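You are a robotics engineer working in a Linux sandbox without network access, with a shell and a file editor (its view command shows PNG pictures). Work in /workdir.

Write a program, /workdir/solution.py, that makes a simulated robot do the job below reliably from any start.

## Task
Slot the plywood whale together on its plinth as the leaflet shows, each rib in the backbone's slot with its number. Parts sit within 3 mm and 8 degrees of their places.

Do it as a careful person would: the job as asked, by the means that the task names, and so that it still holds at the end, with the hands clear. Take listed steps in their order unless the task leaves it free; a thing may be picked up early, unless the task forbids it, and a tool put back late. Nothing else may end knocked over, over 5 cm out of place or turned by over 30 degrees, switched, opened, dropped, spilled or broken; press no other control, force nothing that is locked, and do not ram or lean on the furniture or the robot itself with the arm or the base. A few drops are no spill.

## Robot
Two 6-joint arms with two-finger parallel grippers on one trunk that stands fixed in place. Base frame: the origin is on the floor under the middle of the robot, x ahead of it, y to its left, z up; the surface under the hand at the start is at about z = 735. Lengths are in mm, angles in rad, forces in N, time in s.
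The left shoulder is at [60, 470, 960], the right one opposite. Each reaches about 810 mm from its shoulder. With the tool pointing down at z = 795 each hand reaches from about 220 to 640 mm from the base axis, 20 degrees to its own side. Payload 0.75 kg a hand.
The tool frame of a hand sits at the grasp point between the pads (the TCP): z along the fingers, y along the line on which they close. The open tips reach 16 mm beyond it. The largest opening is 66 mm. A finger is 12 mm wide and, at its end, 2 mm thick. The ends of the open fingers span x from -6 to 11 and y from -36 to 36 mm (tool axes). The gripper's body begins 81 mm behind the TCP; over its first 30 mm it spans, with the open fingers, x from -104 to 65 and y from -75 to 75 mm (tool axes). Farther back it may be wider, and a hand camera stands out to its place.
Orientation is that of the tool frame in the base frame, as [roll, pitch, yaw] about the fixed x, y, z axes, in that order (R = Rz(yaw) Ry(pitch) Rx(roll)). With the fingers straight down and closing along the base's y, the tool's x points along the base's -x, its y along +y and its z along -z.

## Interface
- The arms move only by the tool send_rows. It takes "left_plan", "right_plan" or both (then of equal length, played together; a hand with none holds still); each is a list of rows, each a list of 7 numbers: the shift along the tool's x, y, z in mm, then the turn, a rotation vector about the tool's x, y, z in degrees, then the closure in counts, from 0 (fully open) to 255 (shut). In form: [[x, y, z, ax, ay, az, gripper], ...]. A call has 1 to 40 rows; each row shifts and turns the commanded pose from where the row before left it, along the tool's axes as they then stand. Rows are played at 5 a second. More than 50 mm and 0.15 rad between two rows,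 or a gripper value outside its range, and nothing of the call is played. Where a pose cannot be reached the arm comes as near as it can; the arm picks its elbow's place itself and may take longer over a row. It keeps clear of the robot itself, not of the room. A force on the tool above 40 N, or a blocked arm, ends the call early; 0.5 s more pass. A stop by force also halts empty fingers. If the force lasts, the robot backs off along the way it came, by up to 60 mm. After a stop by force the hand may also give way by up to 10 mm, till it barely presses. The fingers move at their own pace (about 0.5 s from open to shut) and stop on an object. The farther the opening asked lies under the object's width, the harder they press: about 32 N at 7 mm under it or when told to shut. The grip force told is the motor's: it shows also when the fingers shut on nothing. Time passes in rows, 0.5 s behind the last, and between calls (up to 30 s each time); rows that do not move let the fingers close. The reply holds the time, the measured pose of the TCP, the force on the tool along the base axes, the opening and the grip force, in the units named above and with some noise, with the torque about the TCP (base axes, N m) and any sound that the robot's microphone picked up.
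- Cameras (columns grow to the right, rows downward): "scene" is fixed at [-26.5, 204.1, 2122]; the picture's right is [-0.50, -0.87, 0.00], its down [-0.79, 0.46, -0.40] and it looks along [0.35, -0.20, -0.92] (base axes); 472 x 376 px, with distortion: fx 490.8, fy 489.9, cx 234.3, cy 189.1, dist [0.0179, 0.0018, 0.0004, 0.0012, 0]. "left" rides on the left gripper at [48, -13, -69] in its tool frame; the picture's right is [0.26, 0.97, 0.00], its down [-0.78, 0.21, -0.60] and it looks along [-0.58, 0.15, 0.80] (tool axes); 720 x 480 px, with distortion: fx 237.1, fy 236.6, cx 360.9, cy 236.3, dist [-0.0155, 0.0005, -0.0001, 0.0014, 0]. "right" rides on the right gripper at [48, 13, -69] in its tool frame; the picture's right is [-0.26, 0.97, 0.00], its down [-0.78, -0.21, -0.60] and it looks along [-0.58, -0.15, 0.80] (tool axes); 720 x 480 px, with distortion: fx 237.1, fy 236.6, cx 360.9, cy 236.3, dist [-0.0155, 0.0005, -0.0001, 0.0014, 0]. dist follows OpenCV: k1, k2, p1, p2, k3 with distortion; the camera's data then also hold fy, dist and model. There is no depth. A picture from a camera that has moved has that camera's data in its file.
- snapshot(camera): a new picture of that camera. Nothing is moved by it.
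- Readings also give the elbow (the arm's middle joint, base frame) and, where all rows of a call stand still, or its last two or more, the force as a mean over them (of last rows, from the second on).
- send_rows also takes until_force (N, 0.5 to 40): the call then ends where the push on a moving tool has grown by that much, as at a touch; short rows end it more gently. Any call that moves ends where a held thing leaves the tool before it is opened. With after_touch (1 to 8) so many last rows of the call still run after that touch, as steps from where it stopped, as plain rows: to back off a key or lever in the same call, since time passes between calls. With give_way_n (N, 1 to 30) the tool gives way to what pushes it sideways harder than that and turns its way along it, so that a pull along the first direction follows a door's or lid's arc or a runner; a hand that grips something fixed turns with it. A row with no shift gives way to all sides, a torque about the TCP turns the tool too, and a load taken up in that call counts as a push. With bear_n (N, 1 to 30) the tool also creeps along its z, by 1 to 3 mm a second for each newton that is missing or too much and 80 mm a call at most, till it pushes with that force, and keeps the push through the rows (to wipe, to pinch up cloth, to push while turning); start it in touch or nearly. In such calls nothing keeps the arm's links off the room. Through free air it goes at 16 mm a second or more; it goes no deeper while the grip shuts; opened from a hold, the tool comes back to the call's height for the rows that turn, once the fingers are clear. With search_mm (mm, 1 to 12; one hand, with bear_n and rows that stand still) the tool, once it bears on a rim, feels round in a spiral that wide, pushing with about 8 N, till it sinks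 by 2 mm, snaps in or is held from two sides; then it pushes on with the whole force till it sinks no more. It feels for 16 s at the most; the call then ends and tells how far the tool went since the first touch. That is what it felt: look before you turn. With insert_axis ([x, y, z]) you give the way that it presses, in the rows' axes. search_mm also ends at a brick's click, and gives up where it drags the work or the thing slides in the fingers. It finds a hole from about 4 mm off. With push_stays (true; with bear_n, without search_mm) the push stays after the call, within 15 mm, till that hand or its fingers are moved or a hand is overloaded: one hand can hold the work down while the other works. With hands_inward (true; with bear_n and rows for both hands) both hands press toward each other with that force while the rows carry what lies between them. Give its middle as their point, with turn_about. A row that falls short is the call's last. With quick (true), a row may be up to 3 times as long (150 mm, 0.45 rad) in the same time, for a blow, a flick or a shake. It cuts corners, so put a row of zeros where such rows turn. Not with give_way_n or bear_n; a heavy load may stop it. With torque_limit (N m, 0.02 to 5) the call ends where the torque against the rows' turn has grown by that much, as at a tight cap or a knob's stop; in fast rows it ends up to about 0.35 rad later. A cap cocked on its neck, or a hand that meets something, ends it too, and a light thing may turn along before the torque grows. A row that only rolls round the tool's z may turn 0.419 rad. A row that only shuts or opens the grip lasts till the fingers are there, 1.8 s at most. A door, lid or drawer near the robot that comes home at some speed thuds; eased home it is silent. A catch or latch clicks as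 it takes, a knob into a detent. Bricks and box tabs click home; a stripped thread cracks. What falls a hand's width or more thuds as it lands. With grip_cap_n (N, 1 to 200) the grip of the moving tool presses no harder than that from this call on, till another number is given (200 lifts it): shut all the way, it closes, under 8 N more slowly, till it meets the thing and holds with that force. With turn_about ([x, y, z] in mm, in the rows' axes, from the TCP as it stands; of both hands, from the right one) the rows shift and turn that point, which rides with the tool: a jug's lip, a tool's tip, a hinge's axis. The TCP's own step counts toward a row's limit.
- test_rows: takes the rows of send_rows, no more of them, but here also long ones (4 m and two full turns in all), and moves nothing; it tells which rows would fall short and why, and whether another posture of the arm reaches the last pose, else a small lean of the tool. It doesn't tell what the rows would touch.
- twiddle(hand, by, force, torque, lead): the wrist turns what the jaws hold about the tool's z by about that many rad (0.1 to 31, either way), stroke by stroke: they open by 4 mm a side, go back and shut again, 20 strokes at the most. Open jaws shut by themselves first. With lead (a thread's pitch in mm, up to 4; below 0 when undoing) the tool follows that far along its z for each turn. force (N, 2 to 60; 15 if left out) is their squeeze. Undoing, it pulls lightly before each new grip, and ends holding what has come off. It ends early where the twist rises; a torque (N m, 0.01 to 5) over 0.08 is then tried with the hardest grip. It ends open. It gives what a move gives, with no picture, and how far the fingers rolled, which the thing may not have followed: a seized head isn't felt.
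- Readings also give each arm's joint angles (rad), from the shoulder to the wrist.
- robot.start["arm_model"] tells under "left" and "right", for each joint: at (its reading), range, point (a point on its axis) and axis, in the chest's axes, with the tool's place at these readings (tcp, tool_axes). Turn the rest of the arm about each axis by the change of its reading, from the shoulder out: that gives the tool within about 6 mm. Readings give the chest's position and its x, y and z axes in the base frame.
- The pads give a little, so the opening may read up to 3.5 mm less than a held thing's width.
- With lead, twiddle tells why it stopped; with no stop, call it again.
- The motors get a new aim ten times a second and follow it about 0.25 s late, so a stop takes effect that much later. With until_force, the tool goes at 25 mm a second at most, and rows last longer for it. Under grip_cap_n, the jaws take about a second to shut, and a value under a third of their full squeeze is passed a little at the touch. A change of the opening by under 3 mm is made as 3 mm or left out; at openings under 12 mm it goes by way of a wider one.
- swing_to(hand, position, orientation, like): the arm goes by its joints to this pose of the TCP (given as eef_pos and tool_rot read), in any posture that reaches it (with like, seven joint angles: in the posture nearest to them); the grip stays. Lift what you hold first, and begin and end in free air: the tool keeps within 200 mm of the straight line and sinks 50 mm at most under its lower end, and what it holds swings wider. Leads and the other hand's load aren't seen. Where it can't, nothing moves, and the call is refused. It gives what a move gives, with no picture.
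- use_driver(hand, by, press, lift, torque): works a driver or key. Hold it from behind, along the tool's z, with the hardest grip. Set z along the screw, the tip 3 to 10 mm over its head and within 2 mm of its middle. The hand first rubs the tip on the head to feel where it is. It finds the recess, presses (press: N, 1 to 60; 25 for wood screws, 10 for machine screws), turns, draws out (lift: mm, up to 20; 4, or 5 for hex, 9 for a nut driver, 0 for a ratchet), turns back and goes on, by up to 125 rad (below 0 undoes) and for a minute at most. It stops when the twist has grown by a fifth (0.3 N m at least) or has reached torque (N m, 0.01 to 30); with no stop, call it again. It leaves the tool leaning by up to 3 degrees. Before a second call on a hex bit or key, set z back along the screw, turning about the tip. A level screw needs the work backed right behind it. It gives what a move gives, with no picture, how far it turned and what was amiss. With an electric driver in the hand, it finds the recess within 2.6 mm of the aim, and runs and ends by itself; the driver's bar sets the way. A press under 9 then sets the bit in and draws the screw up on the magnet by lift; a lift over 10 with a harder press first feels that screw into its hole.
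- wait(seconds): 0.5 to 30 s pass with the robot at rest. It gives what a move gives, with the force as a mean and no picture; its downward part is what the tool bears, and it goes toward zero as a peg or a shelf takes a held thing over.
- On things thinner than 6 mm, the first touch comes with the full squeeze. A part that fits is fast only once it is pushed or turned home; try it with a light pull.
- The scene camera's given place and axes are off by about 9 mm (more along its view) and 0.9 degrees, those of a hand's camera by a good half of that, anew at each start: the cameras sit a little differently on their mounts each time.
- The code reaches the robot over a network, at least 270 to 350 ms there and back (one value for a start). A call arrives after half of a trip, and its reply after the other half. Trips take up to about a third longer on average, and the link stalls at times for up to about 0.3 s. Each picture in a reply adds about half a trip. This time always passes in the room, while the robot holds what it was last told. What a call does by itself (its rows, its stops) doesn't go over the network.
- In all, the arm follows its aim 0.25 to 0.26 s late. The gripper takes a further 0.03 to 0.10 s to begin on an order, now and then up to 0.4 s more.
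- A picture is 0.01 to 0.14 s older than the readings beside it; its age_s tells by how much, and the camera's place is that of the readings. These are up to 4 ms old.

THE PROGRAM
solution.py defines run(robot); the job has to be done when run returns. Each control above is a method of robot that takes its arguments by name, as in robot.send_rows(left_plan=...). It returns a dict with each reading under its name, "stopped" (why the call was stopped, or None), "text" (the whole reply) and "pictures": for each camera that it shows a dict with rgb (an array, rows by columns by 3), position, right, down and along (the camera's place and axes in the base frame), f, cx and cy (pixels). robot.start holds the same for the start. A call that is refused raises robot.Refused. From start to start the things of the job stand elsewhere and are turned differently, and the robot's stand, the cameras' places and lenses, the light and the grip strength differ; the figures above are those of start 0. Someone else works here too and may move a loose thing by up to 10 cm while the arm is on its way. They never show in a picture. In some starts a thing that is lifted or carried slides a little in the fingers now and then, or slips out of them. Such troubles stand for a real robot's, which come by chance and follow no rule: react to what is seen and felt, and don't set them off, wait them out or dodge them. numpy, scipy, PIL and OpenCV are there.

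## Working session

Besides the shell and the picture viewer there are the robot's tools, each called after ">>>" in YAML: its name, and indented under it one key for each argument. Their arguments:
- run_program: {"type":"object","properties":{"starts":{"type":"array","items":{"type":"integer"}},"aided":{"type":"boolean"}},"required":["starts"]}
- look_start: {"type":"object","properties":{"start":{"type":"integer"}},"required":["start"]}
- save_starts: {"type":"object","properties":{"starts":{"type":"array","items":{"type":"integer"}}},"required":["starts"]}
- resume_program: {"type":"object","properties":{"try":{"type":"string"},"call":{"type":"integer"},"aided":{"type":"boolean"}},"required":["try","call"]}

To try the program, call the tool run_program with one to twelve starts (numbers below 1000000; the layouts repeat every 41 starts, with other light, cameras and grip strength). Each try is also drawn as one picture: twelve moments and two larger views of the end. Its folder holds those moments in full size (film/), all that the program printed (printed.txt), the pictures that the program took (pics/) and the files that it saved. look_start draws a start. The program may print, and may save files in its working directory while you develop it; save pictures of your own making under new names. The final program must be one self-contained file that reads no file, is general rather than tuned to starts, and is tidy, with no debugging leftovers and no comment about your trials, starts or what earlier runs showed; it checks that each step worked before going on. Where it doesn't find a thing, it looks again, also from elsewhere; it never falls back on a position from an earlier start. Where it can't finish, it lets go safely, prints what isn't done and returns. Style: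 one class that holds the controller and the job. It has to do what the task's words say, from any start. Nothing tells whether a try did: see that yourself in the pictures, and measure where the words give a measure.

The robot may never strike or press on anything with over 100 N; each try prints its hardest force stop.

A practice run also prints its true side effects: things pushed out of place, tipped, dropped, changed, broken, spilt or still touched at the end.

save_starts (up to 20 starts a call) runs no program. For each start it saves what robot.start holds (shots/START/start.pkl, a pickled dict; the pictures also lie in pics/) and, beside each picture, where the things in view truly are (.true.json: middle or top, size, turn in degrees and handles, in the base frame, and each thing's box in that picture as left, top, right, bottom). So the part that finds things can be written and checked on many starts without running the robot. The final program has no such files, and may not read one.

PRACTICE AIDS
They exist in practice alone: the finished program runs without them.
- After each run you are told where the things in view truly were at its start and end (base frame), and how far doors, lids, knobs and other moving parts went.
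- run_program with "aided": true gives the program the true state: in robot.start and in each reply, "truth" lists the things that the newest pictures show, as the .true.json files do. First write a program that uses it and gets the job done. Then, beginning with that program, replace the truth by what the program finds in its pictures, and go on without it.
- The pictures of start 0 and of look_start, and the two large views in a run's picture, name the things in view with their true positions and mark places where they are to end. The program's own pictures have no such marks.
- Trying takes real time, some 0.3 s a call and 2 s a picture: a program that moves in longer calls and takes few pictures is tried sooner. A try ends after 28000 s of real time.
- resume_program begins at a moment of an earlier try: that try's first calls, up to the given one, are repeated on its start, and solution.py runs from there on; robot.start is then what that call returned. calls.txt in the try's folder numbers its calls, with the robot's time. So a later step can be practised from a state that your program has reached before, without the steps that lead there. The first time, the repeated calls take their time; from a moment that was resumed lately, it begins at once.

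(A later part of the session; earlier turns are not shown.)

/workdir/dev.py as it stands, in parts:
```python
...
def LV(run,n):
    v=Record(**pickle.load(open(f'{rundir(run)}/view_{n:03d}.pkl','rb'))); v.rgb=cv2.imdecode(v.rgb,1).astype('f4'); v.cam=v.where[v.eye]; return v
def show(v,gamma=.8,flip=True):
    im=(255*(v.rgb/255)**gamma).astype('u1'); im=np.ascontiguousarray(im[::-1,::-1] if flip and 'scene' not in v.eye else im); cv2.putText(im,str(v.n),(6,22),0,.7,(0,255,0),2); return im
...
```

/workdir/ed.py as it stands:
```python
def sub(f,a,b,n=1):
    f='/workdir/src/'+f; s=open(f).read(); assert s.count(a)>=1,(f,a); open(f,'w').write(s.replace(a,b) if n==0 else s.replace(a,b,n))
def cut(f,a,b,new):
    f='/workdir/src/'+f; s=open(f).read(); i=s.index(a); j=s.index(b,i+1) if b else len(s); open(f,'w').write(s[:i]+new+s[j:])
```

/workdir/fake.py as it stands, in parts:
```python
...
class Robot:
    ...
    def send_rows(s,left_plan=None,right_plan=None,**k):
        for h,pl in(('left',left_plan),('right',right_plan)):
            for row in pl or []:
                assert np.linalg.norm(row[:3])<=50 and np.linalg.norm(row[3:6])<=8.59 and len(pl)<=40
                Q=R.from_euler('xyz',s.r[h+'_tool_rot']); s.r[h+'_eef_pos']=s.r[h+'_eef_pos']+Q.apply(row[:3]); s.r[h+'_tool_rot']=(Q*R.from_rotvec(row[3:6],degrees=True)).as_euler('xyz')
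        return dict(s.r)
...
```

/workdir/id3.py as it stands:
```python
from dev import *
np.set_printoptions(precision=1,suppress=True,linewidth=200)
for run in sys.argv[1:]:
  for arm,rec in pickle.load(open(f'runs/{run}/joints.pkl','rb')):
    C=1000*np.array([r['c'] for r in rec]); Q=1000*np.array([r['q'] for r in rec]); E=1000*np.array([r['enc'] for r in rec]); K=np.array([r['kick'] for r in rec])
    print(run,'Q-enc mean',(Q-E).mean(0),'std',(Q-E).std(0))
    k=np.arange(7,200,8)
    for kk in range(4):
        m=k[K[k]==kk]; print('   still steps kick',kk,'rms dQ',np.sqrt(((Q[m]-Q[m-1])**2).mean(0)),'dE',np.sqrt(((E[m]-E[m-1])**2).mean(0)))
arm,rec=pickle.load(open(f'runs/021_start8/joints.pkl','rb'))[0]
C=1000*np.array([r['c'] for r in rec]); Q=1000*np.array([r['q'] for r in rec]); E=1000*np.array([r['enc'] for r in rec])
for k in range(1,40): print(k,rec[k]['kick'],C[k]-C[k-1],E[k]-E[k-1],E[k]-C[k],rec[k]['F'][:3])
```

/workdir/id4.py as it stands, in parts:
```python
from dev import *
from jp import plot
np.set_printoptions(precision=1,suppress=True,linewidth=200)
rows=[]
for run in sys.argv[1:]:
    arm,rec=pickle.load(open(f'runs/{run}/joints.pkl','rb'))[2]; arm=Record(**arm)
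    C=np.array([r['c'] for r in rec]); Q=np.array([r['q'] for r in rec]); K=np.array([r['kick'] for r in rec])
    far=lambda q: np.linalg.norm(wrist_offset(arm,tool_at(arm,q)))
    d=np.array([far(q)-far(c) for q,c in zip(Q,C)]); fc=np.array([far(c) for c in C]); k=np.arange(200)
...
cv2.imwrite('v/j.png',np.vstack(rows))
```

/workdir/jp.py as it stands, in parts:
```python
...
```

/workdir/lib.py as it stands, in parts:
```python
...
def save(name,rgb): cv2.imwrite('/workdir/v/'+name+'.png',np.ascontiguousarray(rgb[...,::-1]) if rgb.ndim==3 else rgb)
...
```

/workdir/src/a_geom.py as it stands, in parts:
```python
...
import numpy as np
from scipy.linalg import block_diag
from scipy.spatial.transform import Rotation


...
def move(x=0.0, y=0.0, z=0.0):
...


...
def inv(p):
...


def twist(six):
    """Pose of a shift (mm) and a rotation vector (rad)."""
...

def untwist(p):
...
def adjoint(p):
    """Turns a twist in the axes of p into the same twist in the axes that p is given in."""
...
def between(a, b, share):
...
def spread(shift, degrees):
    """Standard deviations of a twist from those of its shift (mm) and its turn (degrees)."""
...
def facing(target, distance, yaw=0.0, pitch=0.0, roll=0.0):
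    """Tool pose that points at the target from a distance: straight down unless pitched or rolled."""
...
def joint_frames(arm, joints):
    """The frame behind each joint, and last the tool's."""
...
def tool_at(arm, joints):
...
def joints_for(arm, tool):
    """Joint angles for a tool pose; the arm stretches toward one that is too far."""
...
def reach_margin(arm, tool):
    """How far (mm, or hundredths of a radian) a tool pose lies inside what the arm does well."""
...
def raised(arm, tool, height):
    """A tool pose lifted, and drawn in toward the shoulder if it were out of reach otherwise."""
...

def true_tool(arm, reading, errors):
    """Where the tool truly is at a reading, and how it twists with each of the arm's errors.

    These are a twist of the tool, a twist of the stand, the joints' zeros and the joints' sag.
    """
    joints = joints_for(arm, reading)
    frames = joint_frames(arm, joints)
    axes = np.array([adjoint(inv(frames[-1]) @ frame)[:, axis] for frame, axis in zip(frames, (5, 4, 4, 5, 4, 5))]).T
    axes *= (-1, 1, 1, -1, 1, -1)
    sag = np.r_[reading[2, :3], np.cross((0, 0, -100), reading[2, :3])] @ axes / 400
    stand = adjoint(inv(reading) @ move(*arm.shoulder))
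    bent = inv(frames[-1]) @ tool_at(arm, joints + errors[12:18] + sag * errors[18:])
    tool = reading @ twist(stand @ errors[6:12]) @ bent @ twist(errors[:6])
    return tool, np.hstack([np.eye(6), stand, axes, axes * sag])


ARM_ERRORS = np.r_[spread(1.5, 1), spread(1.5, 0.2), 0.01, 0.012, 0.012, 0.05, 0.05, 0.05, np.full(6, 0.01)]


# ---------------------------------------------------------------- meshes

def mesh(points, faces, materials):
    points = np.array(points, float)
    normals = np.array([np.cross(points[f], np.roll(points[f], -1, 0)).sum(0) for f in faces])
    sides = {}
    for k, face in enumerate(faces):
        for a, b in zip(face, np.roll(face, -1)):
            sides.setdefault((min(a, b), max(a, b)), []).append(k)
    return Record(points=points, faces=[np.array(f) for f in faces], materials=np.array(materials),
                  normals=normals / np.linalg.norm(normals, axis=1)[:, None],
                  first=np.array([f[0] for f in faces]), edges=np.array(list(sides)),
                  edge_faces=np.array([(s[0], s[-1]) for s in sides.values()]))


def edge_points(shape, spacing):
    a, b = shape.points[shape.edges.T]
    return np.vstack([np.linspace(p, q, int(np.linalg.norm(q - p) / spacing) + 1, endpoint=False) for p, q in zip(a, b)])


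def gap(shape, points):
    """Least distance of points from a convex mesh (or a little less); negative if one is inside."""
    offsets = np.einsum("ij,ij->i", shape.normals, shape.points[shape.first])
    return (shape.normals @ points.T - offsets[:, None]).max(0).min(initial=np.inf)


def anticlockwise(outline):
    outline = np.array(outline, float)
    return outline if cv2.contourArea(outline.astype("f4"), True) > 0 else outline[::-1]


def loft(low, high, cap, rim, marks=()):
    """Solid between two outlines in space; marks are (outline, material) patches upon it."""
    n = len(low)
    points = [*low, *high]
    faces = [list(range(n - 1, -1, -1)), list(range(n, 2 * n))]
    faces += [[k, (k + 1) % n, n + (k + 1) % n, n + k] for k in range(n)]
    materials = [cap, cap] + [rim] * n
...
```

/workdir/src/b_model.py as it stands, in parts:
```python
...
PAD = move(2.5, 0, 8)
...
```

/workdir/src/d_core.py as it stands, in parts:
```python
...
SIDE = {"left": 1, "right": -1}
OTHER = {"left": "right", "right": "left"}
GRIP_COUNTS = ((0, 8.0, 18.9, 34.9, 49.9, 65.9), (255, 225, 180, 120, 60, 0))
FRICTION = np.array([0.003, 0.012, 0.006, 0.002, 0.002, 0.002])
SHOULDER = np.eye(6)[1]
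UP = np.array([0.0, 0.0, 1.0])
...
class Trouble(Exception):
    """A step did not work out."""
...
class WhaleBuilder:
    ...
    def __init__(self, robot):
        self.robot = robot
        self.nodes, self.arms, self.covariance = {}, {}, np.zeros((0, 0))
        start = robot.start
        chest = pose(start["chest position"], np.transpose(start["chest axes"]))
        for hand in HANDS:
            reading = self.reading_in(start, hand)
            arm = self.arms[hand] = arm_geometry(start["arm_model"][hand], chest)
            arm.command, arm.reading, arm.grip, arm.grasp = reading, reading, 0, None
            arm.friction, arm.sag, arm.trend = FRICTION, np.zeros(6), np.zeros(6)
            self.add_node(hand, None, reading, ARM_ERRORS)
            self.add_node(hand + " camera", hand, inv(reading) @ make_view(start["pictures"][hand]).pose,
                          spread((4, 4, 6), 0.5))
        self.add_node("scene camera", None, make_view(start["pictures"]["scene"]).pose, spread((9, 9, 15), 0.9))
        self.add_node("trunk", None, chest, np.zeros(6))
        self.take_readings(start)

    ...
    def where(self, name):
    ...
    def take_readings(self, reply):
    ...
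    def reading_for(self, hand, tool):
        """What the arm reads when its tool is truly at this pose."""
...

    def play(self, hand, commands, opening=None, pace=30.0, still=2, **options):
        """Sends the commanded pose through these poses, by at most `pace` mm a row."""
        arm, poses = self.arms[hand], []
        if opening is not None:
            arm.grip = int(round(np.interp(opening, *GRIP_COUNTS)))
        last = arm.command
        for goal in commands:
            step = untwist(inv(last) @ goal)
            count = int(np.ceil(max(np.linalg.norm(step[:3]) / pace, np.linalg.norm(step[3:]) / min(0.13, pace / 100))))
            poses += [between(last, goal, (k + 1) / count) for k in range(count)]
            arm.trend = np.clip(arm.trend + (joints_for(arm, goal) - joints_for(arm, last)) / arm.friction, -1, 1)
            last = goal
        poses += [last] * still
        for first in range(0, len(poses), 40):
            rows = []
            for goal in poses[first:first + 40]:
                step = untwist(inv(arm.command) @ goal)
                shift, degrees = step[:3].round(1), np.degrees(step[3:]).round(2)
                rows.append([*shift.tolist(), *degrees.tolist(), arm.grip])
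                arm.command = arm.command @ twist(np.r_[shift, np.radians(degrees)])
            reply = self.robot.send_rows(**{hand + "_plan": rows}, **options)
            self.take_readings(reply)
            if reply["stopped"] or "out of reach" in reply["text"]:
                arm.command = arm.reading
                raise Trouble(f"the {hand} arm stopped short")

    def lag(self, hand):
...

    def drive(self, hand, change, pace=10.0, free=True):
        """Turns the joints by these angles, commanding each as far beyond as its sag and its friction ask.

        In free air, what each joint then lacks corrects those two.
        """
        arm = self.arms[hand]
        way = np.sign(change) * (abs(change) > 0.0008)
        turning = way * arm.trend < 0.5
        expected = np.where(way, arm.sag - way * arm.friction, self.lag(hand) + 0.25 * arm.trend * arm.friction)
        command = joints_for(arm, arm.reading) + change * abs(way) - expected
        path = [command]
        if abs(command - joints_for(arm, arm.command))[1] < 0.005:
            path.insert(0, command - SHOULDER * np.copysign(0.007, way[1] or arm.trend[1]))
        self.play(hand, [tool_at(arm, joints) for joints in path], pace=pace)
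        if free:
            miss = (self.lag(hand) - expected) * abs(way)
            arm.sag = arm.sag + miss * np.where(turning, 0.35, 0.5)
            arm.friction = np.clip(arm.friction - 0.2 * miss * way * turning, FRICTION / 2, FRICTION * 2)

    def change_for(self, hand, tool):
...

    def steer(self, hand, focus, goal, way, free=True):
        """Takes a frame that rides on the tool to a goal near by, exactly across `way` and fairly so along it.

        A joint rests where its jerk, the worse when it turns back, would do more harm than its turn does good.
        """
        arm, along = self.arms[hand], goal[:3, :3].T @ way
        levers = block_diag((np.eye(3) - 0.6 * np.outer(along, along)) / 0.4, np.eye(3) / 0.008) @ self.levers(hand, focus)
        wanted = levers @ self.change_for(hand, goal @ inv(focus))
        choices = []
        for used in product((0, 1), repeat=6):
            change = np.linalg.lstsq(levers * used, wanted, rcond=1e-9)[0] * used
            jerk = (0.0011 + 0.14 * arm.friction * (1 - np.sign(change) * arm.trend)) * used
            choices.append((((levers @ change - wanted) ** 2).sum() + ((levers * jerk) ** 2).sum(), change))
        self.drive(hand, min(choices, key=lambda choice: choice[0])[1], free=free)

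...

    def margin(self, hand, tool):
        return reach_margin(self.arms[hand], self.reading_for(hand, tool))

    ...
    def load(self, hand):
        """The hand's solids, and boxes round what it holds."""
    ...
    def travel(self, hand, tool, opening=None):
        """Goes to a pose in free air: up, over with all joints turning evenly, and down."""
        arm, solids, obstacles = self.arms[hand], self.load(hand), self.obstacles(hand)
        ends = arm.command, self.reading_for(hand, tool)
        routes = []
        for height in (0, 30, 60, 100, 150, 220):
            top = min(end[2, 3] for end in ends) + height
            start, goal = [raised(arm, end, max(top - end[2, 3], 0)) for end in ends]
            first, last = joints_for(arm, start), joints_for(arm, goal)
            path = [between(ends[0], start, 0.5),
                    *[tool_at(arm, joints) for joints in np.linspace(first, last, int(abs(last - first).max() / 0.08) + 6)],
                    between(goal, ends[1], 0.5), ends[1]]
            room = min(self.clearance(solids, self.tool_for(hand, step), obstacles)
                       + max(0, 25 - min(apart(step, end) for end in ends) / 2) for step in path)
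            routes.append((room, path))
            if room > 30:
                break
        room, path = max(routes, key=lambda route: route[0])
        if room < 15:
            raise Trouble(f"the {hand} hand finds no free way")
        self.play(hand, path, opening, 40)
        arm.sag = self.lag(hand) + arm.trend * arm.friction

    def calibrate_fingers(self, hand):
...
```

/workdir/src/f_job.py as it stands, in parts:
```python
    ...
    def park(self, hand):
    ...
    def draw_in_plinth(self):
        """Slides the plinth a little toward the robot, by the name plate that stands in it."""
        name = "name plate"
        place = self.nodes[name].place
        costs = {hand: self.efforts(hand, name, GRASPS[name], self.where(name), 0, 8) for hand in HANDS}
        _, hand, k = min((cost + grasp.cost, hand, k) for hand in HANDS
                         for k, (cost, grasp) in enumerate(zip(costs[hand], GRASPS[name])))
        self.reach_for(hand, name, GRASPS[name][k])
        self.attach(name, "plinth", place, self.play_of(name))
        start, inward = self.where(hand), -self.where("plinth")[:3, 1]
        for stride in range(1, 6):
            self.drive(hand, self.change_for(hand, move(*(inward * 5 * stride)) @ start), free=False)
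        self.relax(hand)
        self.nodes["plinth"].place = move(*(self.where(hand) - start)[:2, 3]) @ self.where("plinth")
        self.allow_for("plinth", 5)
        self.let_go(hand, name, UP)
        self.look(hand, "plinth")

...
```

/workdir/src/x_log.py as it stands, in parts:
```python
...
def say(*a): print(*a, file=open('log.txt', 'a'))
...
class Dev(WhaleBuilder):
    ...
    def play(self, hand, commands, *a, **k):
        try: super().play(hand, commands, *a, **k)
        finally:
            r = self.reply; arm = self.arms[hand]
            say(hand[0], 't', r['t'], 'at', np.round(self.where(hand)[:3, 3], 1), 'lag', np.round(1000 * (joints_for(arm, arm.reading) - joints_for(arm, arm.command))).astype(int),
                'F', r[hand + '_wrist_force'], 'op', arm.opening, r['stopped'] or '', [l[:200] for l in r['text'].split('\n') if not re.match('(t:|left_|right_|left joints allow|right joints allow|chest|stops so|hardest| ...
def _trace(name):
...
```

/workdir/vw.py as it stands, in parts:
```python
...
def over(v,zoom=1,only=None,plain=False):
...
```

```bash
cd /workdir && export OMP_NUM_THREADS=1; python id2.py 023_start8; sed -n 20,24p runs/023_start8/log.txt | cut -c1-300
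```

```text
023_start8 [ 0.8  0.8  1.  -0.   1.5  0.9] sag [ -3.4  15.   15.3 -16.4  -3.4  -0.4] fr [ 3.6 16.3  8.4  3.5 10.   5.7] creep%/s [11.1  3.3 38.6 33.1 98.6 45.8]
   kick 0 rms [1.1 1.7 3.4 2.5 2.6 2.3]
   kick 1 rms [1.  1.5 3.4 1.7 3.6 2.2]
   kick 2 rms [0.8 1.  2.5 1.6 3.5 2. ]
   kick 3 rms [0.9 2.1 2.5 1.6 3.5 1.8]
   autocorr [0.09, -0.16, 0.0, 0.05, 0.03, -0.02] c23 -0.39 c35 -0.66 c46 -0.26
023_start8 [-0.1  0.4  1.8 -0.   1.  -0.1] sag [ 0.3  3.   8.  -7.3 -4.6  4.3] fr [ 3.4 14.7  7.5  2.9  6.7  3.7] creep%/s [14.4  4.4 13.8 16.4 86.8 33.8]
   kick 0 rms [1.1 1.2 1.8 2.7 2.4 2.7]
   kick 1 rms [1.1 1.2 1.5 2.4 2.2 2.9]
   kick 2 rms [1.1 1.2 1.7 1.9 2.  3. ]
   kick 3 rms [1.1 2.2 1.8 2.  1.8 3. ]
   autocorr [0.08, 0.02, -0.14, 0.05, 0.02, -0.04] c23 -0.40 c35 -0.56 c46 -0.55
023_start8 [ 0.8  1.   0.6 -0.   1.2  0.1] sag [ -3.  -15.6  79.2 -15.6 -32.9  -2.1] fr [ 2.9 18.7 18.7  3.9  8.3  3.1] creep%/s [ 3.7 10.7 53.5 41.4 67.8 25.8]
   kick 0 rms [0.9 3.3 9.4 2.1 6.6 2.2]
   kick 1 rms [0.9 3.8 7.7 2.  6.2 2.1]
   kick 2 rms [0.9 2.6 9.  2.4 7.3 2.1]
   kick 3 rms [ 0.6  3.6 10.7  2.1  9.   2.4]
   autocorr [0.15, -0.16, 0.03, 0.08, -0.01, 0.08] c23 -0.21 c35 -0.88 c46 -0.39
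l t 34.8 at [431.6  77.3 894.1] lag [ -4  12  23 -26  -8   0] F [-2.1, 1.9, -1.3] op 65.9  
l t 36.3 at [426.   73.3 893. ] lag [ -6  13  12 -19  -9  -1] F [7.3, -7.2, 1.1] op 65.9  
l t 37.8 at [425.4  72.9 893. ] lag [ -5  14   7 -21  -5   0] F [5.6, -5.7, 0.6] op 65.9  
l t 39.2 at [424.9  73.3 892.8] lag [ -3   9   4 -20  -3   0] F [3.3, -3.2, 1.8] op 65.9  
l t 40.7 at [416.7  73.5 886.9] lag [ -5   6  14 -18 -10   4] F [2.5, -2.2, 0.3] op 65.9  
```

```bash
cd /workdir && export OMP_NUM_THREADS=1; python id3.py 023_start8 | head -15; python id4.py 023_start8 021_start8; awk 'NR<12' runs/023_start8/log.txt | cut -c1-200
```

```text
023_start8 Q-enc mean [-0.2  0.4  0.  -0.6 -1.1  0.8] std [0.7 1.  1.5 0.8 1.3 0.9]
   still steps kick 0 rms dQ [0.2 1.  1.2 0.7 1.6 0.5] dE [1.2 1.2 0.  0.4 0.8 0. ]
   still steps kick 1 rms dQ [0.5 0.6 4.8 0.9 5.  2.3] dE [0.4 1.2 3.2 0.8 4.4 2. ]
   still steps kick 2 rms dQ [0.3 1.4 2.3 0.8 4.2 0.7] dE [0.  0.8 0.  0.8 4.  0.4]
   still steps kick 3 rms dQ [0.3 1.9 2.7 0.5 3.9 1.2] dE [0.  1.3 2.7 1.1 3.4 0. ]
023_start8 Q-enc mean [-201.7    0.5   -0.5  -18.3   -1.  -192.1] std [42.1  0.8  1.  60.4  1.1 54.9]
   still steps kick 0 rms dQ [0.2 0.4 1.7 0.1 1.3 0.2] dE [0.  0.  1.4 1.2 1.2 0. ]
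   still steps kick 1 rms dQ [0.3 0.6 1.7 1.6 1.9 1.2] dE [0.  0.  0.9 0.9 1.7 1.8]
   still steps kick 2 rms dQ [0.5 1.  2.6 1.  3.  1. ] dE [0.8 1.5 1.6 1.2 2.1 0. ]
   still steps kick 3 rms dQ [0.3 1.1 1.3 0.7 2.3 0.9] dE [0.  1.5 1.1 0.  2.3 0. ]
023_start8 Q-enc mean [-0.3  0.9 -0.8 -0.1 -0.9  0.7] std [0.6 1.5 2.9 1.1 2.1 1.1]
   still steps kick 0 rms dQ [0.3 1.8 4.1 1.  3.2 0.6] dE [0.  0.  0.9 0.  1.2 0. ]
   still steps kick 1 rms dQ [0.4 5.8 8.7 1.  3.2 0.7] dE [0.  4.9 9.1 0.8 3.6 0.8]
   still steps kick 2 rms dQ [0.3 1.6 8.7 1.3 8.2 1.9] dE [ 0.   2.7 11.1  0.9  9.7  1.8]
   still steps kick 3 rms dQ [ 0.4  7.2 15.4  2.  12.6  0.9] dE [ 0.8  6.1 13.6  2.5 11.6  0.8]
0.4948216924586977 0.20302155647867995 (array([ 4,  7, 13, 24, 34, 35, 29, 20, 20,  7,  6,  1]), array([-4.9, -4.7, -4.5, -4.2, -4. , -3.8, -3.6, -3.4, -3.1, -2.9, -2.7, -2.5, -2.3]))
0.7306712321323157 0.3711051600302005 (array([ 4,  5, 13, 12, 27, 30, 31, 25, 21, 20,  9,  3]), array([-1.5, -1.2, -0.9, -0.6, -0.3,  0. ,  0.3,  0.6,  0.9,  1.2,  1.5,  1.8,  2.1]))
 > travel right
r t 4.6 at [ 301.3 -558.9  997.4] lag [ 0  8  2 -8 -5  7] F [5.6, -1.1, 1.7] op 65.9  
 > travel left
l t 10.5 at [419.2  65.6 893.9] lag [ -1   0  21 -13  -2  -3] F [-8.6, 9.9, -0.9] op 65.9  
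l t 11.9 at [419.4  66.4 891.1] lag [ -5  -5  13 -16  -6  -3] F [1.5, -1.3, 3.1] op 65.9  
l t 13.6 at [415.1  66.5 887.2] lag [ -8  -1  19 -15  -5  -1] F [-1.4, 1.5, 1.8] op 65.9  
l t 15.2 at [414.7  66.2 887. ] lag [ -7  11   9 -19  -4  -6] F [2.6, -3.3, 0.8] op 65.9  
l t 16.7 at [412.8  68.3 882. ] lag [  0  13  16 -17  -7  -4] F [3.1, -3.4, -0.7] op 65.9  
l t 18.2 at [416.5  71.3 881.5] lag [  1   0   6 -18   0   4] F [1.5, -1.5, 2.6] op 65.9  
l t 19.7 at [417.2  72.4 881.3] lag [ -1   7  14 -15   1   2] F [-3.3, 5.5, -0.1] op 65.9  
l t 21.2 at [418.5  71.4 880.1] lag [ -2  12  16 -13   0   2] F [-1.4, 1.7, -0.8] op 65.9  
```

```bash
cd /workdir && export OMP_NUM_THREADS=1; cat > id5.py <<'E'
from dev import *
from scipy.optimize import minimize
np.set_printoptions(precision=1,suppress=True,linewidth=200)
def jac(arm,q):
    T=tool_at(arm,q); return np.array([untwist(inv(T)@tool_at(arm,q+np.eye(6)[j]*1e-5))/1e-5 for j in range(6)]).T
rng=np.random.default_rng(0); Z=rng.normal(size=(48,6)); Z=np.vstack([Z,-Z]); Z=Z@np.linalg.inv(np.linalg.cholesky(Z.T@Z/len(Z))).T
for run in sys.argv[1:]:
  for arm,rec in pickle.load(open(f'runs/{run}/joints.pkl','rb')):
    arm=Record(**arm)
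    C=1000*np.array([r['c'] for r in rec]); Q=1000*np.array([r['q'] for r in rec]); K=np.array([r['kick'] for r in rec])[1:]; dt=np.diff([r['t'] for r in rec])
    JI=1000*np.array([np.linalg.inv(jac(arm,c/1000)) for c in C[1:]]); use=(np.arange(1,200)%8!=7)&(K<2)
    def pred(p):
        sag,band,creep,sp,sr,lever=p[:6],abs(p[6:12]),abs(p[12:18])/100,p[18]/10,p[19]/1000,p[20]
        N=np.einsum('nij,sj->nsi',JI,Z*np.r_[[sp]*3,[sr]*3])
        x=(C[1:]+sag-Q[:-1])[:,None]+N; d=x-np.clip(x,-band,band)*np.exp(-dt[:,None,None]*creep)
        m=d.mean(1); e=d-m[:,None]; S=np.einsum('nsi,nsj->nij',e,e)/len(Z)
        R=JI*np.r_[[.04]*3,[.0004]*3]; S=S+2*np.einsum('nij,nkj->nik',R,R)+np.eye(6)*lever**2
        return np.diff(Q,axis=0)-m,S
    def nll(p):
        r,S=pred(p); r,S=r[use],S[use]; m=np.einsum('ni,ni->n',r,np.linalg.solve(S,r[...,None])[...,0]); return (7*np.log1p(m/8)+.5*np.linalg.slogdet(S)[1]).sum()
    f=minimize(nll,np.r_[(Q-C).mean(0),3,14,8,3,3,3,[5]*6,5,2.5,.5],method='L-BFGS-B',options=dict(maxiter=60)); p=f.x
    r,S=pred(p); print(run,'sag',p[:6],'band',abs(p[6:12]),'creep',abs(p[12:18]),'sp %.2f sr %.1f own %.1f'%(p[18]/10,p[19],p[20]))
    print('    rms',np.sqrt((r[use]**2).mean(0)),'model',np.sqrt(np.einsum('nii->i',S[use])/use.sum()))
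E
time python id5.py 021_start8 021_start12
```

```text
021_start8 sag [ -0.9  23.9   2.6 -16.2   1.7   2.4] band [ 4.3 16.8  7.5  4.2  2.6  3.2] creep [12.6  3.4  4.2 25.8 10.2 10.5] sp 0.73 sr 1.9 own 0.8
    rms [1.4 2.4 4.4 1.8 3.7 2.4] model [1.4 2.2 4.7 1.7 4.1 2.2]
021_start8 sag [-0.4  6.8 -2.4 -6.8  2.   3.2] band [ 4.2 13.4  8.2  2.5  2.1  2.6] creep [19.4  2.1  6.8  4.3  8.6  7.4] sp 0.58 sr 1.9 own 0.6
    rms [1.6 1.7 2.4 2.2 2.9 3.2] model [1.4 1.5 2.3 2.1 2.8 2.8]
021_start8 sag [ -0.7  31.2  -8.8 -15.3   8.6  -1.6] band [ 3.5 15.2  3.4  1.7  0.9  3.1] creep [5.9 0.  5.6 5.1 5.1 6.1] sp 0.94 sr 2.1 own -0.3
    rms [ 1.4  6.7 17.1  2.4 10.8  2.4] model [ 1.4  6.7 23.3  2.4 13.5  2.8]
021_start12 sag [  1.4  23.2   5.4 -17.1   1.3   2.2] band [ 3.  15.5  7.5  2.2  2.5  5.7] creep [ 7.8  1.7  6.9  6.3 15.5 37.7] sp 0.36 sr 1.9 own 0.6
    rms [1.  1.9 3.  2.1 3.2 2.2] model [1.  1.7 3.2 1.8 3.4 1.8]
021_start12 sag [  1.1   6.4   0.6 -12.1   1.3   6.4] band [ 3.  13.6  8.1  2.3  1.8  1.9] creep [15.3  5.4 17.7  7.9  8.   6.3] sp 0.36 sr 1.7 own 0.6
    rms [1.3 1.4 2.  1.9 2.7 2.6] model [1.2 1.2 1.8 1.9 2.5 2.5]
021_start12 sag [  0.8  28.5  -2.4 -16.6   6.4  -1.1] band [ 2.5 20.4  8.5  2.1  3.5  2.5] creep [ 8.6 11.   9.6  8.7  7.4  6.4] sp 0.44 sr 2.2 own 0.6
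    rms [ 1.2  4.8 11.6  2.7  8.4  2.7] model [ 1.1  4.  11.3  2.5  7.9  2.6]
real	0m39.124s
user	0m33.770s
sys	0m5.322s
```

```bash
cd /workdir && cp -r src old/src_019 && python - <<'E'
from ed import *
sub('a_geom.py','''def true_tool(arm, reading, errors):''','''def joint_axes(arm, joints):
    """How the tool twists with each joint."""
    frames = joint_frames(arm, joints)
    axes = [adjoint(inv(frames[-1]) @ frame)[:, axis] for frame, axis in zip(frames, (5, 4, 4, 5, 4, 5))]
    return np.transpose(axes) * (-1, 1, 1, -1, 1, -1)


def true_tool(arm, reading, errors):''')
cut('a_geom.py','''    frames = joint_frames(arm, joints)
    axes = np.array([adj''','''    sag = np.r_''','''    axes = joint_axes(arm, joints)
''')
sub('a_geom.py','bent = inv(frames[-1]) @','bent = inv(tool_at(arm, joints)) @')
sub('a_geom.py','''np.full(6, 0.01)]
''','''np.full(6, 0.01)]

# The soft joints: how far (rad) each trails its aim by friction, what share of that it makes up
# during a call, and how far the aim itself is off at each move.
FRICTION = np.array([0.0035, 0.015, 0.008, 0.0024, 0.0024, 0.0026])
CREEP = np.array([0.14, 0.05, 0.1, 0.1, 0.1, 0.1])
JITTER = spread(0.55, 0.11)


def even_draws(count, size):
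    """Normal draws whose mean is exactly zero and whose covariance is exactly one."""
    half = np.linalg.qr(np.random.default_rng(0).normal(size=(count // 2, size)))[0]
    return np.vstack([half, -half]) * np.sqrt(count / 2)


DRAWS = even_draws(80, 18)


def joint_cases(arm, joints):
    """Likely cases of an arm's sag and friction, and of the jitter of a move that ends at these angles."""
    habits = arm.habits + DRAWS[:, :12] @ np.linalg.cholesky(arm.doubt).T
    axes = joint_axes(arm, joints) / JITTER[:, None]
    jitter = DRAWS[:, 12:] @ axes @ np.linalg.inv(axes.T @ axes + np.eye(6) / 0.04 ** 2)
    return Record(habits=habits, offset=habits[:, :6] + jitter, friction=abs(habits[:, 6:]))


def come_to_rest(cases, joints, commands):
    """Where the joints end in each case, when they start at these angles and are given these commands."""
    for command in commands:
        aim = command + cases.offset
        joints = np.clip(joints, aim - cases.friction, aim + cases.friction)
    return joints + CREEP * (aim - joints)


def learn_habits(arm, path, joints):
    """Corrects an arm's sag and friction by the angles that it has reached in free air.

    The path holds the angles that it started at, and then its commands.
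    """
    arm.doubt = arm.doubt + np.diag(np.r_[np.ones(6), 0.02 * FRICTION / FRICTION[1]]) * (
        0.0002 ** 2 + (0.015 * np.linalg.norm(path[-1] - path[0])) ** 2)
    cases = joint_cases(arm, path[-1])
    ends = come_to_rest(cases, path[0], path[1:])
    both = np.cov(np.c_[cases.habits, ends].T, bias=True)
    gain = both[:12, 12:] @ np.linalg.inv(1.2 * both[12:, 12:] + np.eye(6) * 0.0012 ** 2)
    arm.habits = arm.habits + gain @ (joints - ends.mean(0))
    arm.habits[6:] = np.clip(arm.habits[6:], FRICTION * 0.6, FRICTION * 1.6)
    arm.doubt = arm.doubt - gain @ both[12:, :12]
''')
sub('a_geom.py','from scipy.linalg import block_diag\n','from scipy.linalg import block_diag\nfrom scipy.optimize import least_squares\n')
cut('d_core.py','FRICTION = np.array','UP = ','')
sub('d_core.py','arm.friction, arm.sag, arm.trend = FRICTION, np.zeros(6), np.zeros(6)','arm.habits, arm.doubt = np.r_[np.zeros(6), FRICTION], np.diag(np.r_[np.full(6, 0.015), FRICTION / 6] ** 2)')
cut('d_core.py','    def play(','    def margin(','''    def play(self, hand, commands, opening=None, pace=30.0, still=2, free=False):
        """Sends the commanded pose through these poses, by at most `pace` mm a row."""
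        arm, poses = self.arms[hand], []
        if opening is not None:
            arm.grip = int(round(np.interp(opening, *GRIP_COUNTS)))
        last, start = arm.command, arm.reading
        for goal in commands:
            step = untwist(inv(last) @ goal)
            count = int(np.ceil(max(np.linalg.norm(step[:3]) / pace, np.linalg.norm(step[3:]) / min(0.13, pace / 100))))
            poses += [between(last, goal, (k + 1) / count) for k in range(count)]
            last = goal
        poses += [last] * still
        for first in range(0, len(poses), 40):
            rows = []
            for goal in poses[first:first + 40]:
                step = untwist(inv(arm.command) @ goal)
                shift, degrees = step[:3].round(1), np.degrees(step[3:]).round(2)
                rows.append([*shift.tolist(), *degrees.tolist(), arm.grip])
                arm.command = arm.command @ twist(np.r_[shift, np.radians(degrees)])
            reply = self.robot.send_rows(**{hand + "_plan": rows})
            self.take_readings(reply)
            if reply["stopped"] or "out of reach" in reply["text"]:
                arm.command = arm.reading
                raise Trouble(f"the {hand} arm stopped short")
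        if free:
            learn_habits(arm, [joints_for(arm, step) for step in (start, *poses)], joints_for(arm, arm.reading))

    def steer(self, hand, focus, goal, way, free=True):
        """Takes a frame that rides on the tool to a goal near by, exactly across `way` and fairly so along it.

        The command is the one that does best over the likely cases of the soft joints.
        """
        arm, along = self.arms[hand], goal[:3, :3].T @ way
        now, wanted = joints_for(arm, arm.reading), joints_for(arm, self.reading_for(hand, goal @ inv(focus)))
        weights = block_diag(np.eye(3) - 0.55 * np.outer(along, along), np.eye(3) * 45)
        levers, cases = weights @ adjoint(inv(focus)) @ joint_axes(arm, now), joint_cases(arm, wanted)

        def misses(push):
            return ((come_to_rest(cases, now, [now + push - arm.habits[:6]]) - wanted) @ levers.T).ravel()

        full = wanted - now + np.sign(wanted - now) * arm.habits[6:]
        fits = [least_squares(misses, full * used, x_scale=FRICTION, ftol=1e-3, diff_step=None, method="lm")
                for used in (np.ones(6), (0, 1, 0, 1, 1, 1), (0, 1, 1, 1, 1, 1), (1, 1, 0, 1, 1, 1), (0, 0, 0, 1, 1, 1))]
        push = min(fits, key=lambda fit: fit.cost).x
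        self.play(hand, [tool_at(arm, now + push - arm.habits[:6])], pace=15, free=free)

    def advance(self, hand, focus, goal, way, stride=4.0, free=True):
        """Takes a frame that rides on the tool along `way` to its goal, stride by stride; tells whether it got there."""
        def left():
            return (goal[:3, 3] - (self.where(hand) @ focus)[:3, 3]) @ way

        count = int(np.ceil(max(left(), 0.1) / stride))
        for back in np.linspace(left(), 0, count + 1)[1:]:
            self.steer(hand, focus, move(*(-min(back, left()) * way)) @ goal, way, free)
            if left() - back > 4 + stride / 2:
                return False
        return True

    def enter(self, hand, focus, goal, beyond=0.0, free=True):
        """Lowers a frame that rides on the tool through its goal by the shoulder alone, so that no other joint jerks.

        First it is trimmed till the shoulder's arc leads there.
        """
        arm = self.arms[hand]
        arc = adjoint(inv(focus)) @ joint_axes(arm, joints_for(arm, arm.reading))[:, 1]
        arc /= -goal[2, :3] @ arc[:3]
        for trial in range(8):
            now = self.where(hand) @ focus
            start = goal @ twist(arc * (goal[2, 3] - now[2, 3]))
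            if np.linalg.norm((start - now)[:2, 3]) < 0.55 + trial / 12:
                break
            self.steer(hand, focus, start, UP, free)
        self.steer(hand, focus, goal @ twist(arc * beyond), UP, False)
        return trial

    def relax(self, hand):
        """Takes back what the arm presses with."""
        arm = self.arms[hand]
        self.play(hand, [tool_at(arm, joints_for(arm, arm.reading) - arm.habits[:6])], pace=10)

    def back_off(self, hand, way, careful, farther=0.0):
        """Draws the hand out along `way`, in small strides for the first stretch."""
        start = self.where(hand)
        self.advance(hand, PAD, move(*(careful * way)) @ start @ PAD, way, 5, False)
        if farther:
            self.steer(hand, PAD, raised(self.arms[hand], move(*((careful + farther) * way)) @ start, 0) @ PAD, way)

''')
sub('d_core.py','''        self.play(hand, path, opening, 40)
        arm.sag = self.lag(hand) + arm.trend * arm.friction
''','''        self.play(hand, path, opening, 40, free=True)
''')
sub('f_job.py','self.drive(hand, self.change_for(hand, move(*(inward * 5 * stride)) @ start), free=False)','self.steer(hand, PAD, move(*(inward * 5 * stride)) @ start @ PAD, inward, False)')
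cut('x_log.py','    def drive(','    def steer(','')
sub('x_log.py',"'F', r[hand","'sag', np.round(1000 * arm.habits[:6]).astype(int), 'F', r[hand")
E
cat > ex_d.py <<'E'

def run(robot):
    b = Dev(robot)
    rng = np.random.default_rng(1); focus = move(0, 0, 50)
    for hand, tool in (('left', facing((400, 60, 900), 0, 0)), ('right', facing((480, -420, 860), 0, 0)), ('left', facing((500, 0, 880), 0, -40, 25)), ('left', facing((525, 0, 880), 0, -40, 25))):
        arm = b.arms[hand]; b.park(OTHER[hand]); out = []
        for k in range(7):
            t = move(*rng.uniform(-5, 5, 2)) @ tool; g = t @ focus
            def err(h): return (b.where(hand) @ focus)[:3, 3] - (move(z=h) @ g)[:3, 3]
            b.travel(hand, raised(arm, move(40 * (k % 2), SIDE[hand] * 100 * (k % 2)) @ t, 70))
            if k % 2: b.travel(hand, raised(arm, t, 70))
            ok = b.advance(hand, focus, move(z=20) @ g, -UP, 14); e20 = err(20)
            ok2 = b.advance(hand, focus, move(z=5) @ g, -UP, 6); e5 = err(5)
            n = b.enter(hand, focus, g); e0 = err(0)
            l = (adjoint(inv(focus)) @ b.nodes[hand].basis[:, 13])[:3]; l = (b.where(hand) @ focus)[:3, :3] @ l; cross = e0 - l * e0[2] / l[2]
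            es = []
            for h in range(-4, -26, -4):
                b.advance(hand, focus, move(z=h) @ g, -UP, 19, False); es.append(err(h))
            up = []
            for h in range(-19, 2, 5):
                b.advance(hand, focus, move(z=h) @ g, UP, 19, False); up.append(err(h))
            say('ONE', hand, ok, ok2, 'n', n, 'e20', e20, 'e5', e5, 'cross', cross[:2], round(e0[2], 1), 'in', np.sqrt(np.mean(np.square(es), 0)), 'up', np.max(np.abs(up), 0), 'fr', 1000 * arm.habits[6:])
            out.append(np.r_[n, e20, e5, cross[:2], e0[2], np.sqrt(np.mean(np.square(es), 0)), np.sqrt(np.mean(np.square(up), 0))])
        o = np.sqrt((np.array(out) ** 2).mean(0)); say('RES', hand, round(reach_margin(arm, tool)), 'n %.1f' % o[0], 'e20', o[1:4], 'e5', o[4:7], 'cross', o[7:10], 'in', o[10:13], 'up', o[13:])
E
./build.sh src/x_log.py ex_d.py; export OMP_NUM_THREADS=1; time python fake.py 8; grep RES /tmp/fk/log.txt
```

```text
RES left 47 n 1.3 e20 [0.52 0.66 3.81] e5 [0.77 0.75 6.26] cross [0.14 0.2  4.68] in [0.62 0.77 3.33] up [0.69 0.76 3.84]
RES right 72 n 1.0 e20 [1.18 0.17 2.88] e5 [0.65 0.14 1.92] cross [0.29 0.22 2.8 ] in [1.1  0.14 2.57] up [1.26 0.31 3.56]
RES left 31 n 0.5 e20 [0.5  0.51 3.09] e5 [0.57 0.52 2.44] cross [0.33 0.42 2.51] in [0.47 0.54 2.1 ] up [ 0.97  1.04 11.34]
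RES left 16 n 1.0 e20 [1.06 1.08 7.  ] e5 [ 1.04  0.85 13.42] cross [0.09 0.37 7.81] in [0.76 0.93 4.74] up [0.53 0.32 3.58]
real	0m9.778s
user	0m9.532s
sys	0m0.122s
```

>>> run_program:
  starts: [8,12]
  aided: true

```text
start 8: the program ran to its end; ended at 1028 s after 603 calls; force stops 0; side effects: none; picture: runs/024_start8/film.png
truly, at the start (base frame, mm): slotted plinth middle [378.0, 19.0, 745.0], turned -84.0 degrees; plywood leg middle [543.0, 434.0, 782.0], turned -89.0 degrees; plywood leg middle [553.0, -313.0, 782.0], turned -84.0 degrees; blue wave middle [273.0, 429.0, 757.0], turned -89.0 degrees; teal wave middle [338.0, -335.0, 757.0], turned -84.0 degrees; black name plate middle [284.0, -340.0, 756.0], turned -84.0 degrees; beige rib middle [328.0, 384.0, 772.0], turned -89.0 degrees; blue rib middle [382.0, 385.0, 776.0], turned -89.0 degrees; white flipper rib middle [435.0, 432.0, 779.0], turned -89.0 degrees; beige rib middle [490.0, 387.0, 780.0], turned -89.0 degrees; blue rib middle [488.0, 479.0, 779.0], turned -89.0 degrees; white rib middle [380.0, 477.0, 778.0], turned -89.0 degrees; beige rib middle [504.0, -364.0, 775.0], turned -84.0 degrees; blue rib middle [494.0, -273.0, 772.0], turned -84.0 degrees; white rib middle [440.0, -278.0, 769.0], turned -84.0 degrees; beige rib middle [396.0, -375.0, 766.0], turned -84.0 degrees
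truly, at the end (base frame, mm): slotted plinth middle [378.0, 19.0, 745.0], turned -84.0 degrees; plywood leg middle [543.0, 434.0, 782.0], turned -89.0 degrees; plywood leg middle [553.0, -313.0, 782.0], turned -84.0 degrees; teal wave middle [338.0, -335.0, 757.0], turned -84.0 degrees; black name plate middle [284.0, -340.0, 756.0], turned -84.0 degrees; beige rib middle [328.0, 384.0, 772.0], turned -89.0 degrees; blue rib middle [382.0, 385.0, 776.0], turned -89.0 degrees; white flipper rib middle [435.0, 432.0, 779.0], turned -89.0 degrees; beige rib middle [490.0, 387.0, 780.0], turned -89.0 degrees; blue rib middle [488.0, 479.0, 779.0], turned -89.0 degrees; white rib middle [380.0, 477.0, 778.0], turned -89.0 degrees; beige rib middle [504.0, -364.0, 775.0], turned -84.0 degrees; blue rib middle [494.0, -273.0, 772.0], turned -84.0 degrees; white rib middle [440.0, -278.0, 769.0], turned -84.0 degrees; beige rib middle [396.0, -375.0, 766.0], turned -84.0 degrees; blue rib middle [450.0, -370.0, 763.0], turned -84.0 degrees

start 12: the program ran to its end; ended at 932 s after 589 calls; force stops 0; side effects: none; picture: runs/024_start12/film.png
truly, at the start (base frame, mm): slotted plinth middle [517.0, 62.0, 745.0], turned -94.0 degrees; plywood leg middle [760.0, 480.0, 782.0], turned -91.0 degrees; plywood leg middle [712.0, -285.0, 782.0], turned -84.0 degrees; blue wave middle [490.0, 483.0, 757.0], turned -91.0 degrees; teal wave middle [497.0, -308.0, 757.0], turned -84.0 degrees; black name plate middle [443.0, -313.0, 756.0], turned -84.0 degrees; beige rib middle [543.0, 436.0, 772.0], turned -91.0 degrees; blue rib middle [597.0, 436.0, 776.0], turned -91.0 degrees; white flipper rib middle [652.0, 481.0, 779.0], turned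 -91.0 degrees; beige rib middle [705.0, 434.0, 780.0], turned -91.0 degrees; blue rib middle [706.0, 526.0, 779.0], turned -91.0 degrees; white rib middle [598.0, 528.0, 778.0], turned -91.0 degrees; beige rib middle [663.0, -336.0, 775.0], turned -84.0 degrees; blue rib middle [653.0, -245.0, 772.0], turned -84.0 degrees; white rib middle [599.0, -250.0, 769.0], turned -84.0 degrees; beige rib middle [556.0, -348.0, 766.0], turned -84.0 degrees
truly, at the end (base frame, mm): slotted plinth middle [517.0, 62.0, 745.0], turned -94.0 degrees; plywood leg middle [760.0, 480.0, 782.0], turned -91.0 degrees; plywood leg middle [712.0, -285.0, 782.0], turned -84.0 degrees; blue wave middle [490.0, 483.0, 757.0], turned -91.0 degrees; teal wave middle [497.0, -308.0, 757.0], turned -84.0 degrees; black name plate middle [443.0, -313.0, 756.0], turned -84.0 degrees; beige rib middle [543.0, 436.0, 772.0], turned -91.0 degrees; blue rib middle [597.0, 436.0, 776.0], turned -91.0 degrees; white flipper rib middle [652.0, 481.0, 779.0], turned -91.0 degrees; beige rib middle [705.0, 434.0, 780.0], turned -91.0 degrees; blue rib middle [706.0, 526.0, 779.0], turned -91.0 degrees; white rib middle [598.0, 528.0, 778.0], turned -91.0 degrees; beige rib middle [663.0, -336.0, 775.0], turned -84.0 degrees; blue rib middle [653.0, -245.0, 772.0], turned -84.0 degrees; white rib middle [599.0, -250.0, 769.0], turned -84.0 degrees; beige rib middle [556.0, -348.0, 766.0], turned -84.0 degrees
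```

```bash
cd /workdir; grep -h RES runs/024_start*/log.txt; grep ONE runs/024_start8/log.txt | cut -c1-230 | sed -E 's/ +/ /g' | head -14
```

```text
RES left 47 n 2.6 e20 [0.81 0.59 1.29] e5 [0.66 0.38 0.41] cross [0.94 0.42 0.98] in [0.44 0.39 0.78] up [0.5  0.58 2.35]
RES right 72 n 1.4 e20 [0.39 0.21 0.6 ] e5 [0.43 0.31 0.61] cross [0.33 0.22 0.99] in [0.55 0.25 0.5 ] up [0.8  0.33 1.09]
RES left 31 n 2.0 e20 [0.61 0.82 1.91] e5 [0.44 0.5  0.68] cross [0.67 0.6  1.67] in [0.79 0.75 1.2 ] up [0.49 0.8  3.02]
RES left 16 n 1.6 e20 [0.6  0.76 2.69] e5 [1.04 0.74 2.47] cross [0.43 0.47 1.73] in [0.73 0.51 1.77] up [0.67 0.69 1.61]
RES left 47 n 1.6 e20 [0.89 0.92 1.24] e5 [0.84 0.68 1.16] cross [0.72 0.76 1.22] in [0.85 0.96 1.78] up [0.74 1.05 2.78]
RES right 72 n 2.1 e20 [1.19 0.4  0.82] e5 [0.51 0.23 1.09] cross [0.4  0.3  0.65] in [0.72 0.4  0.92] up [0.83 0.36 1.16]
RES left 31 n 2.4 e20 [0.54 1.11 2.48] e5 [0.71 0.67 1.62] cross [0.71 1.14 3.19] in [0.68 1.13 2.04] up [0.65 0.88 2.78]
RES left 16 n 2.5 e20 [0.52 0.76 2.54] e5 [0.44 0.59 1.42] cross [0.71 0.59 2.  ] in [0.95 0.74 4.39] up [0.75 1.01 2.64]
ONE left True True n 0 e20 [-1.27 1.53 -1.8 ] e5 [ 0.13 -0.32 -1.2 ] cross [-0.17 -0.49] 1.5 in [0.96 1.28 1.94] up [1.32 1.53 5.4 ] fr [ 3.46 14.68 7.46 2.81 2.51 1.89]
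ONE left True True n 0 e20 [ 0.16 -0.56 -0.08] e5 [ 0.76 -0.96 0.32] cross [ 0.71 -1.01] 0.3 in [1.54 0.56 1.4 ] up [0.96 2.65 4.39] fr [ 2.81 12.37 8.31 2.78 3.55 2.84]
ONE left True True n 2 e20 [-1.32 1.24 -2.08] e5 [ 1.88 -1.05 2.31] cross [ 0.75 -0.02] 0.2 in [0.54 0.96 0.89] up [1.33 1.45 5.4 ] fr [ 3.03 13.05 8.53 3.25 2.91 4.16]
ONE left True True n 3 e20 [-0.23 -0.26 0.02] e5 [-0.73 0.94 -1.1 ] cross [-0.3 -0.64] 0.2 in [0.65 1.25 1.47] up [1.57 1.87 2.9 ] fr [ 2.79 15.3 9.33 3.35 3.14 4.16]
ONE left True True n 2 e20 [ 0.45 -0.2 -0.5 ] e5 [-0.3 0.25 -1.09] cross [0.06 0.69] 0.3 in [0.25 0.34 2.14] up [1.4 2.05 4.21] fr [ 2.69 15.6 8.83 3.5 3.28 4. ]
ONE left True True n 1 e20 [ 1.21 -1.16 1.4 ] e5 [ 0.26 0.4 -0.3 ] cross [0.72 0.67] 1.1 in [0.68 1.08 1.9 ] up [0.62 1.64 2.71] fr [ 2.67 15.59 8.85 3.47 3.05 4.16]
ONE left True True n 1 e20 [ 0.7 -0.56 -1. ] e5 [-0.35 0.1 0.2 ] cross [-1.39 1.22] -2.6 in [0.69 0.88 2.34] up [1.05 0.49 3.91] fr [ 2.2 15.53 8.83 2.93 3.14 3.56]
ONE right True True n 1 e20 [-0.58 -0.35 1.5 ] e5 [0.37 0.34 0.8 ] cross [-0.5 0.61] 0.9 in [0.77 0.6 0.81] up [1.07 0.44 2.9 ] fr [ 3.48 14.64 8.19 2.87 2.43 2.8 ]
ONE right True True n 1 e20 [ 2.56 -0. 0.7 ] e5 [ 0.31 -0.01 1.6 ] cross [ 0.14 -0.16] -0.1 in [0.88 0.22 0.56] up [1.81 0.3 1.41] fr [ 3.05 14.03 7.28 3.15 2.6 2.18]
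ONE right True True n 1 e20 [-1.33 -0.7 -0.4 ] e5 [0.07 0.25 0.4 ] cross [0.19 0.34] 0.2 in [0.71 0.46 0.6 ] up [1.17 0.5 2. ] fr [ 2.98 13.41 8.11 3.2 2.7 2.33]
ONE right True True n 4 e20 [ 0.55 -0.22 -0.2 ] e5 [ 0.15 -0.42 -1.9 ] cross [ 0.23 -0.09] -0.8 in [0.86 0.15 0.65] up [0.8 0.52 1.8 ] fr [ 3.65 13.69 7.99 3.66 2.78 3.51]
ONE right True True n 2 e20 [-0.1 -0.03 -0.2 ] e5 [-0.6 -0.03 0.3 ] cross [ 0.1 -0.33] 0.0 in [0.45 0.44 1.36] up [1.3 0.74 1.6 ] fr [ 3.61 13.82 8.28 3.84 2.94 3.5 ]
ONE right True True n 2 e20 [-0.92 -0.57 1.3 ] e5 [-0.22 0.03 -0.7 ] cross [-0.22 -0.02] -1.0 in [0.37 0.39 1.22] up [1.12 0.33 1.2 ] fr [ 3.01 15.09 8.1 3.66 3.61 3.9 ]
ONE right True True n 2 e20 [ 0.29 -0.35 -0.3 ] e5 [1.09 0.05 0.9 ] cross [0.84 0.02] 0.7 in [0.79 0.4 0.89] up [0.94 0.75 1.4 ] fr [ 3.16 14.81 7.2 3.44 3.13 3.64]
```

```bash
cd /workdir && export OMP_NUM_THREADS=1; grep -E "found|reg|TROUB" runs/019_start3/log.txt | sed -E 's/ +/ /g' | cut -c1-220; python vw.py 019_start3 4 9
```

```text
 reg 0 left camera left:193/194 moved [ 2.49 -3.34 -9.7 0.18 -0.48 -0.01]
 reg 1 left camera left:145/146 moved [-0.03 -0.03 0. -0.1 -0.03 -0.05]
 reg 2 right camera right:159/159 moved [-4.78 1.11 -6.32 -0.16 -0.18 -0.22]
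 reg 3 right camera right:123/123 moved [ 0.01 -0.03 -0.1 -0.07 -0.02 -0.07]
found plinth 0.83 [ 517.34 -28.56 735. -0. -0. -100. ]
found rest 0.43 [575.22 -22.01 735. 0. 0. -89.98]
found block 0.84 [ 361.79 -103.96 735. 0. 0. -77.04]
found left rack 0.26 [596.5 293.64 735. -0. -0. -90.05]
found right rack 0.33 [ 571.04 -422.75 735. -0. -0. -118.55]
 reg 5 left camera plinth:164/367 moved [-31.97 -22.54 -4.42 1.46 2.52 -1.18]
 reg 5 left camera plinth:165/369 moved [-31.97 -22.54 -4.42 1.47 2.51 -1.18]
 reg 5 left camera plinth:176/385 moved [-31.98 -22.51 -4.46 1.47 2.49 -1.21]
 reg 6 left camera plinth:99/272 moved [ 1.89 0.02 2.78 0.26 -0.77 -0.31]
 reg 6 left camera plinth:105/279 moved [ 1.86 0.06 2.75 0.48 -0.78 -0.4 ]
 reg 6 left camera plinth:362/368 moved [ 1.76 -18.35 0.38 -0.89 0.19 0.18]
 reg 7 left camera plinth:401/401 moved [ 2.35 3.61 4.31 0.4 -0.69 0.26]
 reg 8 left camera plinth:401/425 moved [-0.3 0.64 -2.81 -1.43 0.05 0.21]
 reg 9 left camera leftrack:84/117 rib1:0/4 spout:33/38 rib2:2/82 rib6:8/73 rib3:20/115 rib4:4/48 rib5:0/57 frontleg:4/47 moved [ 1.22 10.11 0.2 -0.01 0.05 -1.15]
 reg 9 left camera leftrack:85/117 rib1:0/4 spout:33/39 rib2:2/84 rib6:7/72 rib3:19/115 rib4:4/48 rib5:0/57 frontleg:4/47 moved [ 1.23 10.06 0.2 -0.01 0.07 -1.15]
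 reg 9 left camera leftrack:84/118 rib1:0/5 spout:34/39 rib2:2/83 rib6:8/75 rib3:19/115 rib4:4/49 rib5:0/56 frontleg:4/47 moved [ 1.23 10.18 0.2 -0.03 0.07 -1.15]Traceback (most recent call last):
  File "/workdir/vw.py", line 13, in <module>
    ims=[over(LV(sys.argv[1],int(n.rstrip('p'))),z,plain=n.endswith('p')) for n in a]
         ~~~~^^^^^^^^^^^^^^^^^^^^^^^^^^^^^^^^^^^^^^^^^^^^^^^^^^^^^^^^^^^^
  File "/workdir/vw.py", line 7, in over
    s=edge_samples(v,bodies,range(k),3)
  File "<string>", line 654, in edge_samples
ValueError: not enough values to unpack (expected 6, got 0)
```

```bash
cd /workdir && export OMP_NUM_THREADS=1; python - <<'E'
from vw import *
v=LV('019_start3',4); a=show(v); b=over(LV('019_start3',10)); c=over(LV('019_start3',9))
a=cv2.resize(np.hstack([a,b]),None,fx=1.6,fy=1.6,interpolation=cv2.INTER_CUBIC)
save('w',a)
E
```

```text
(no output)
```

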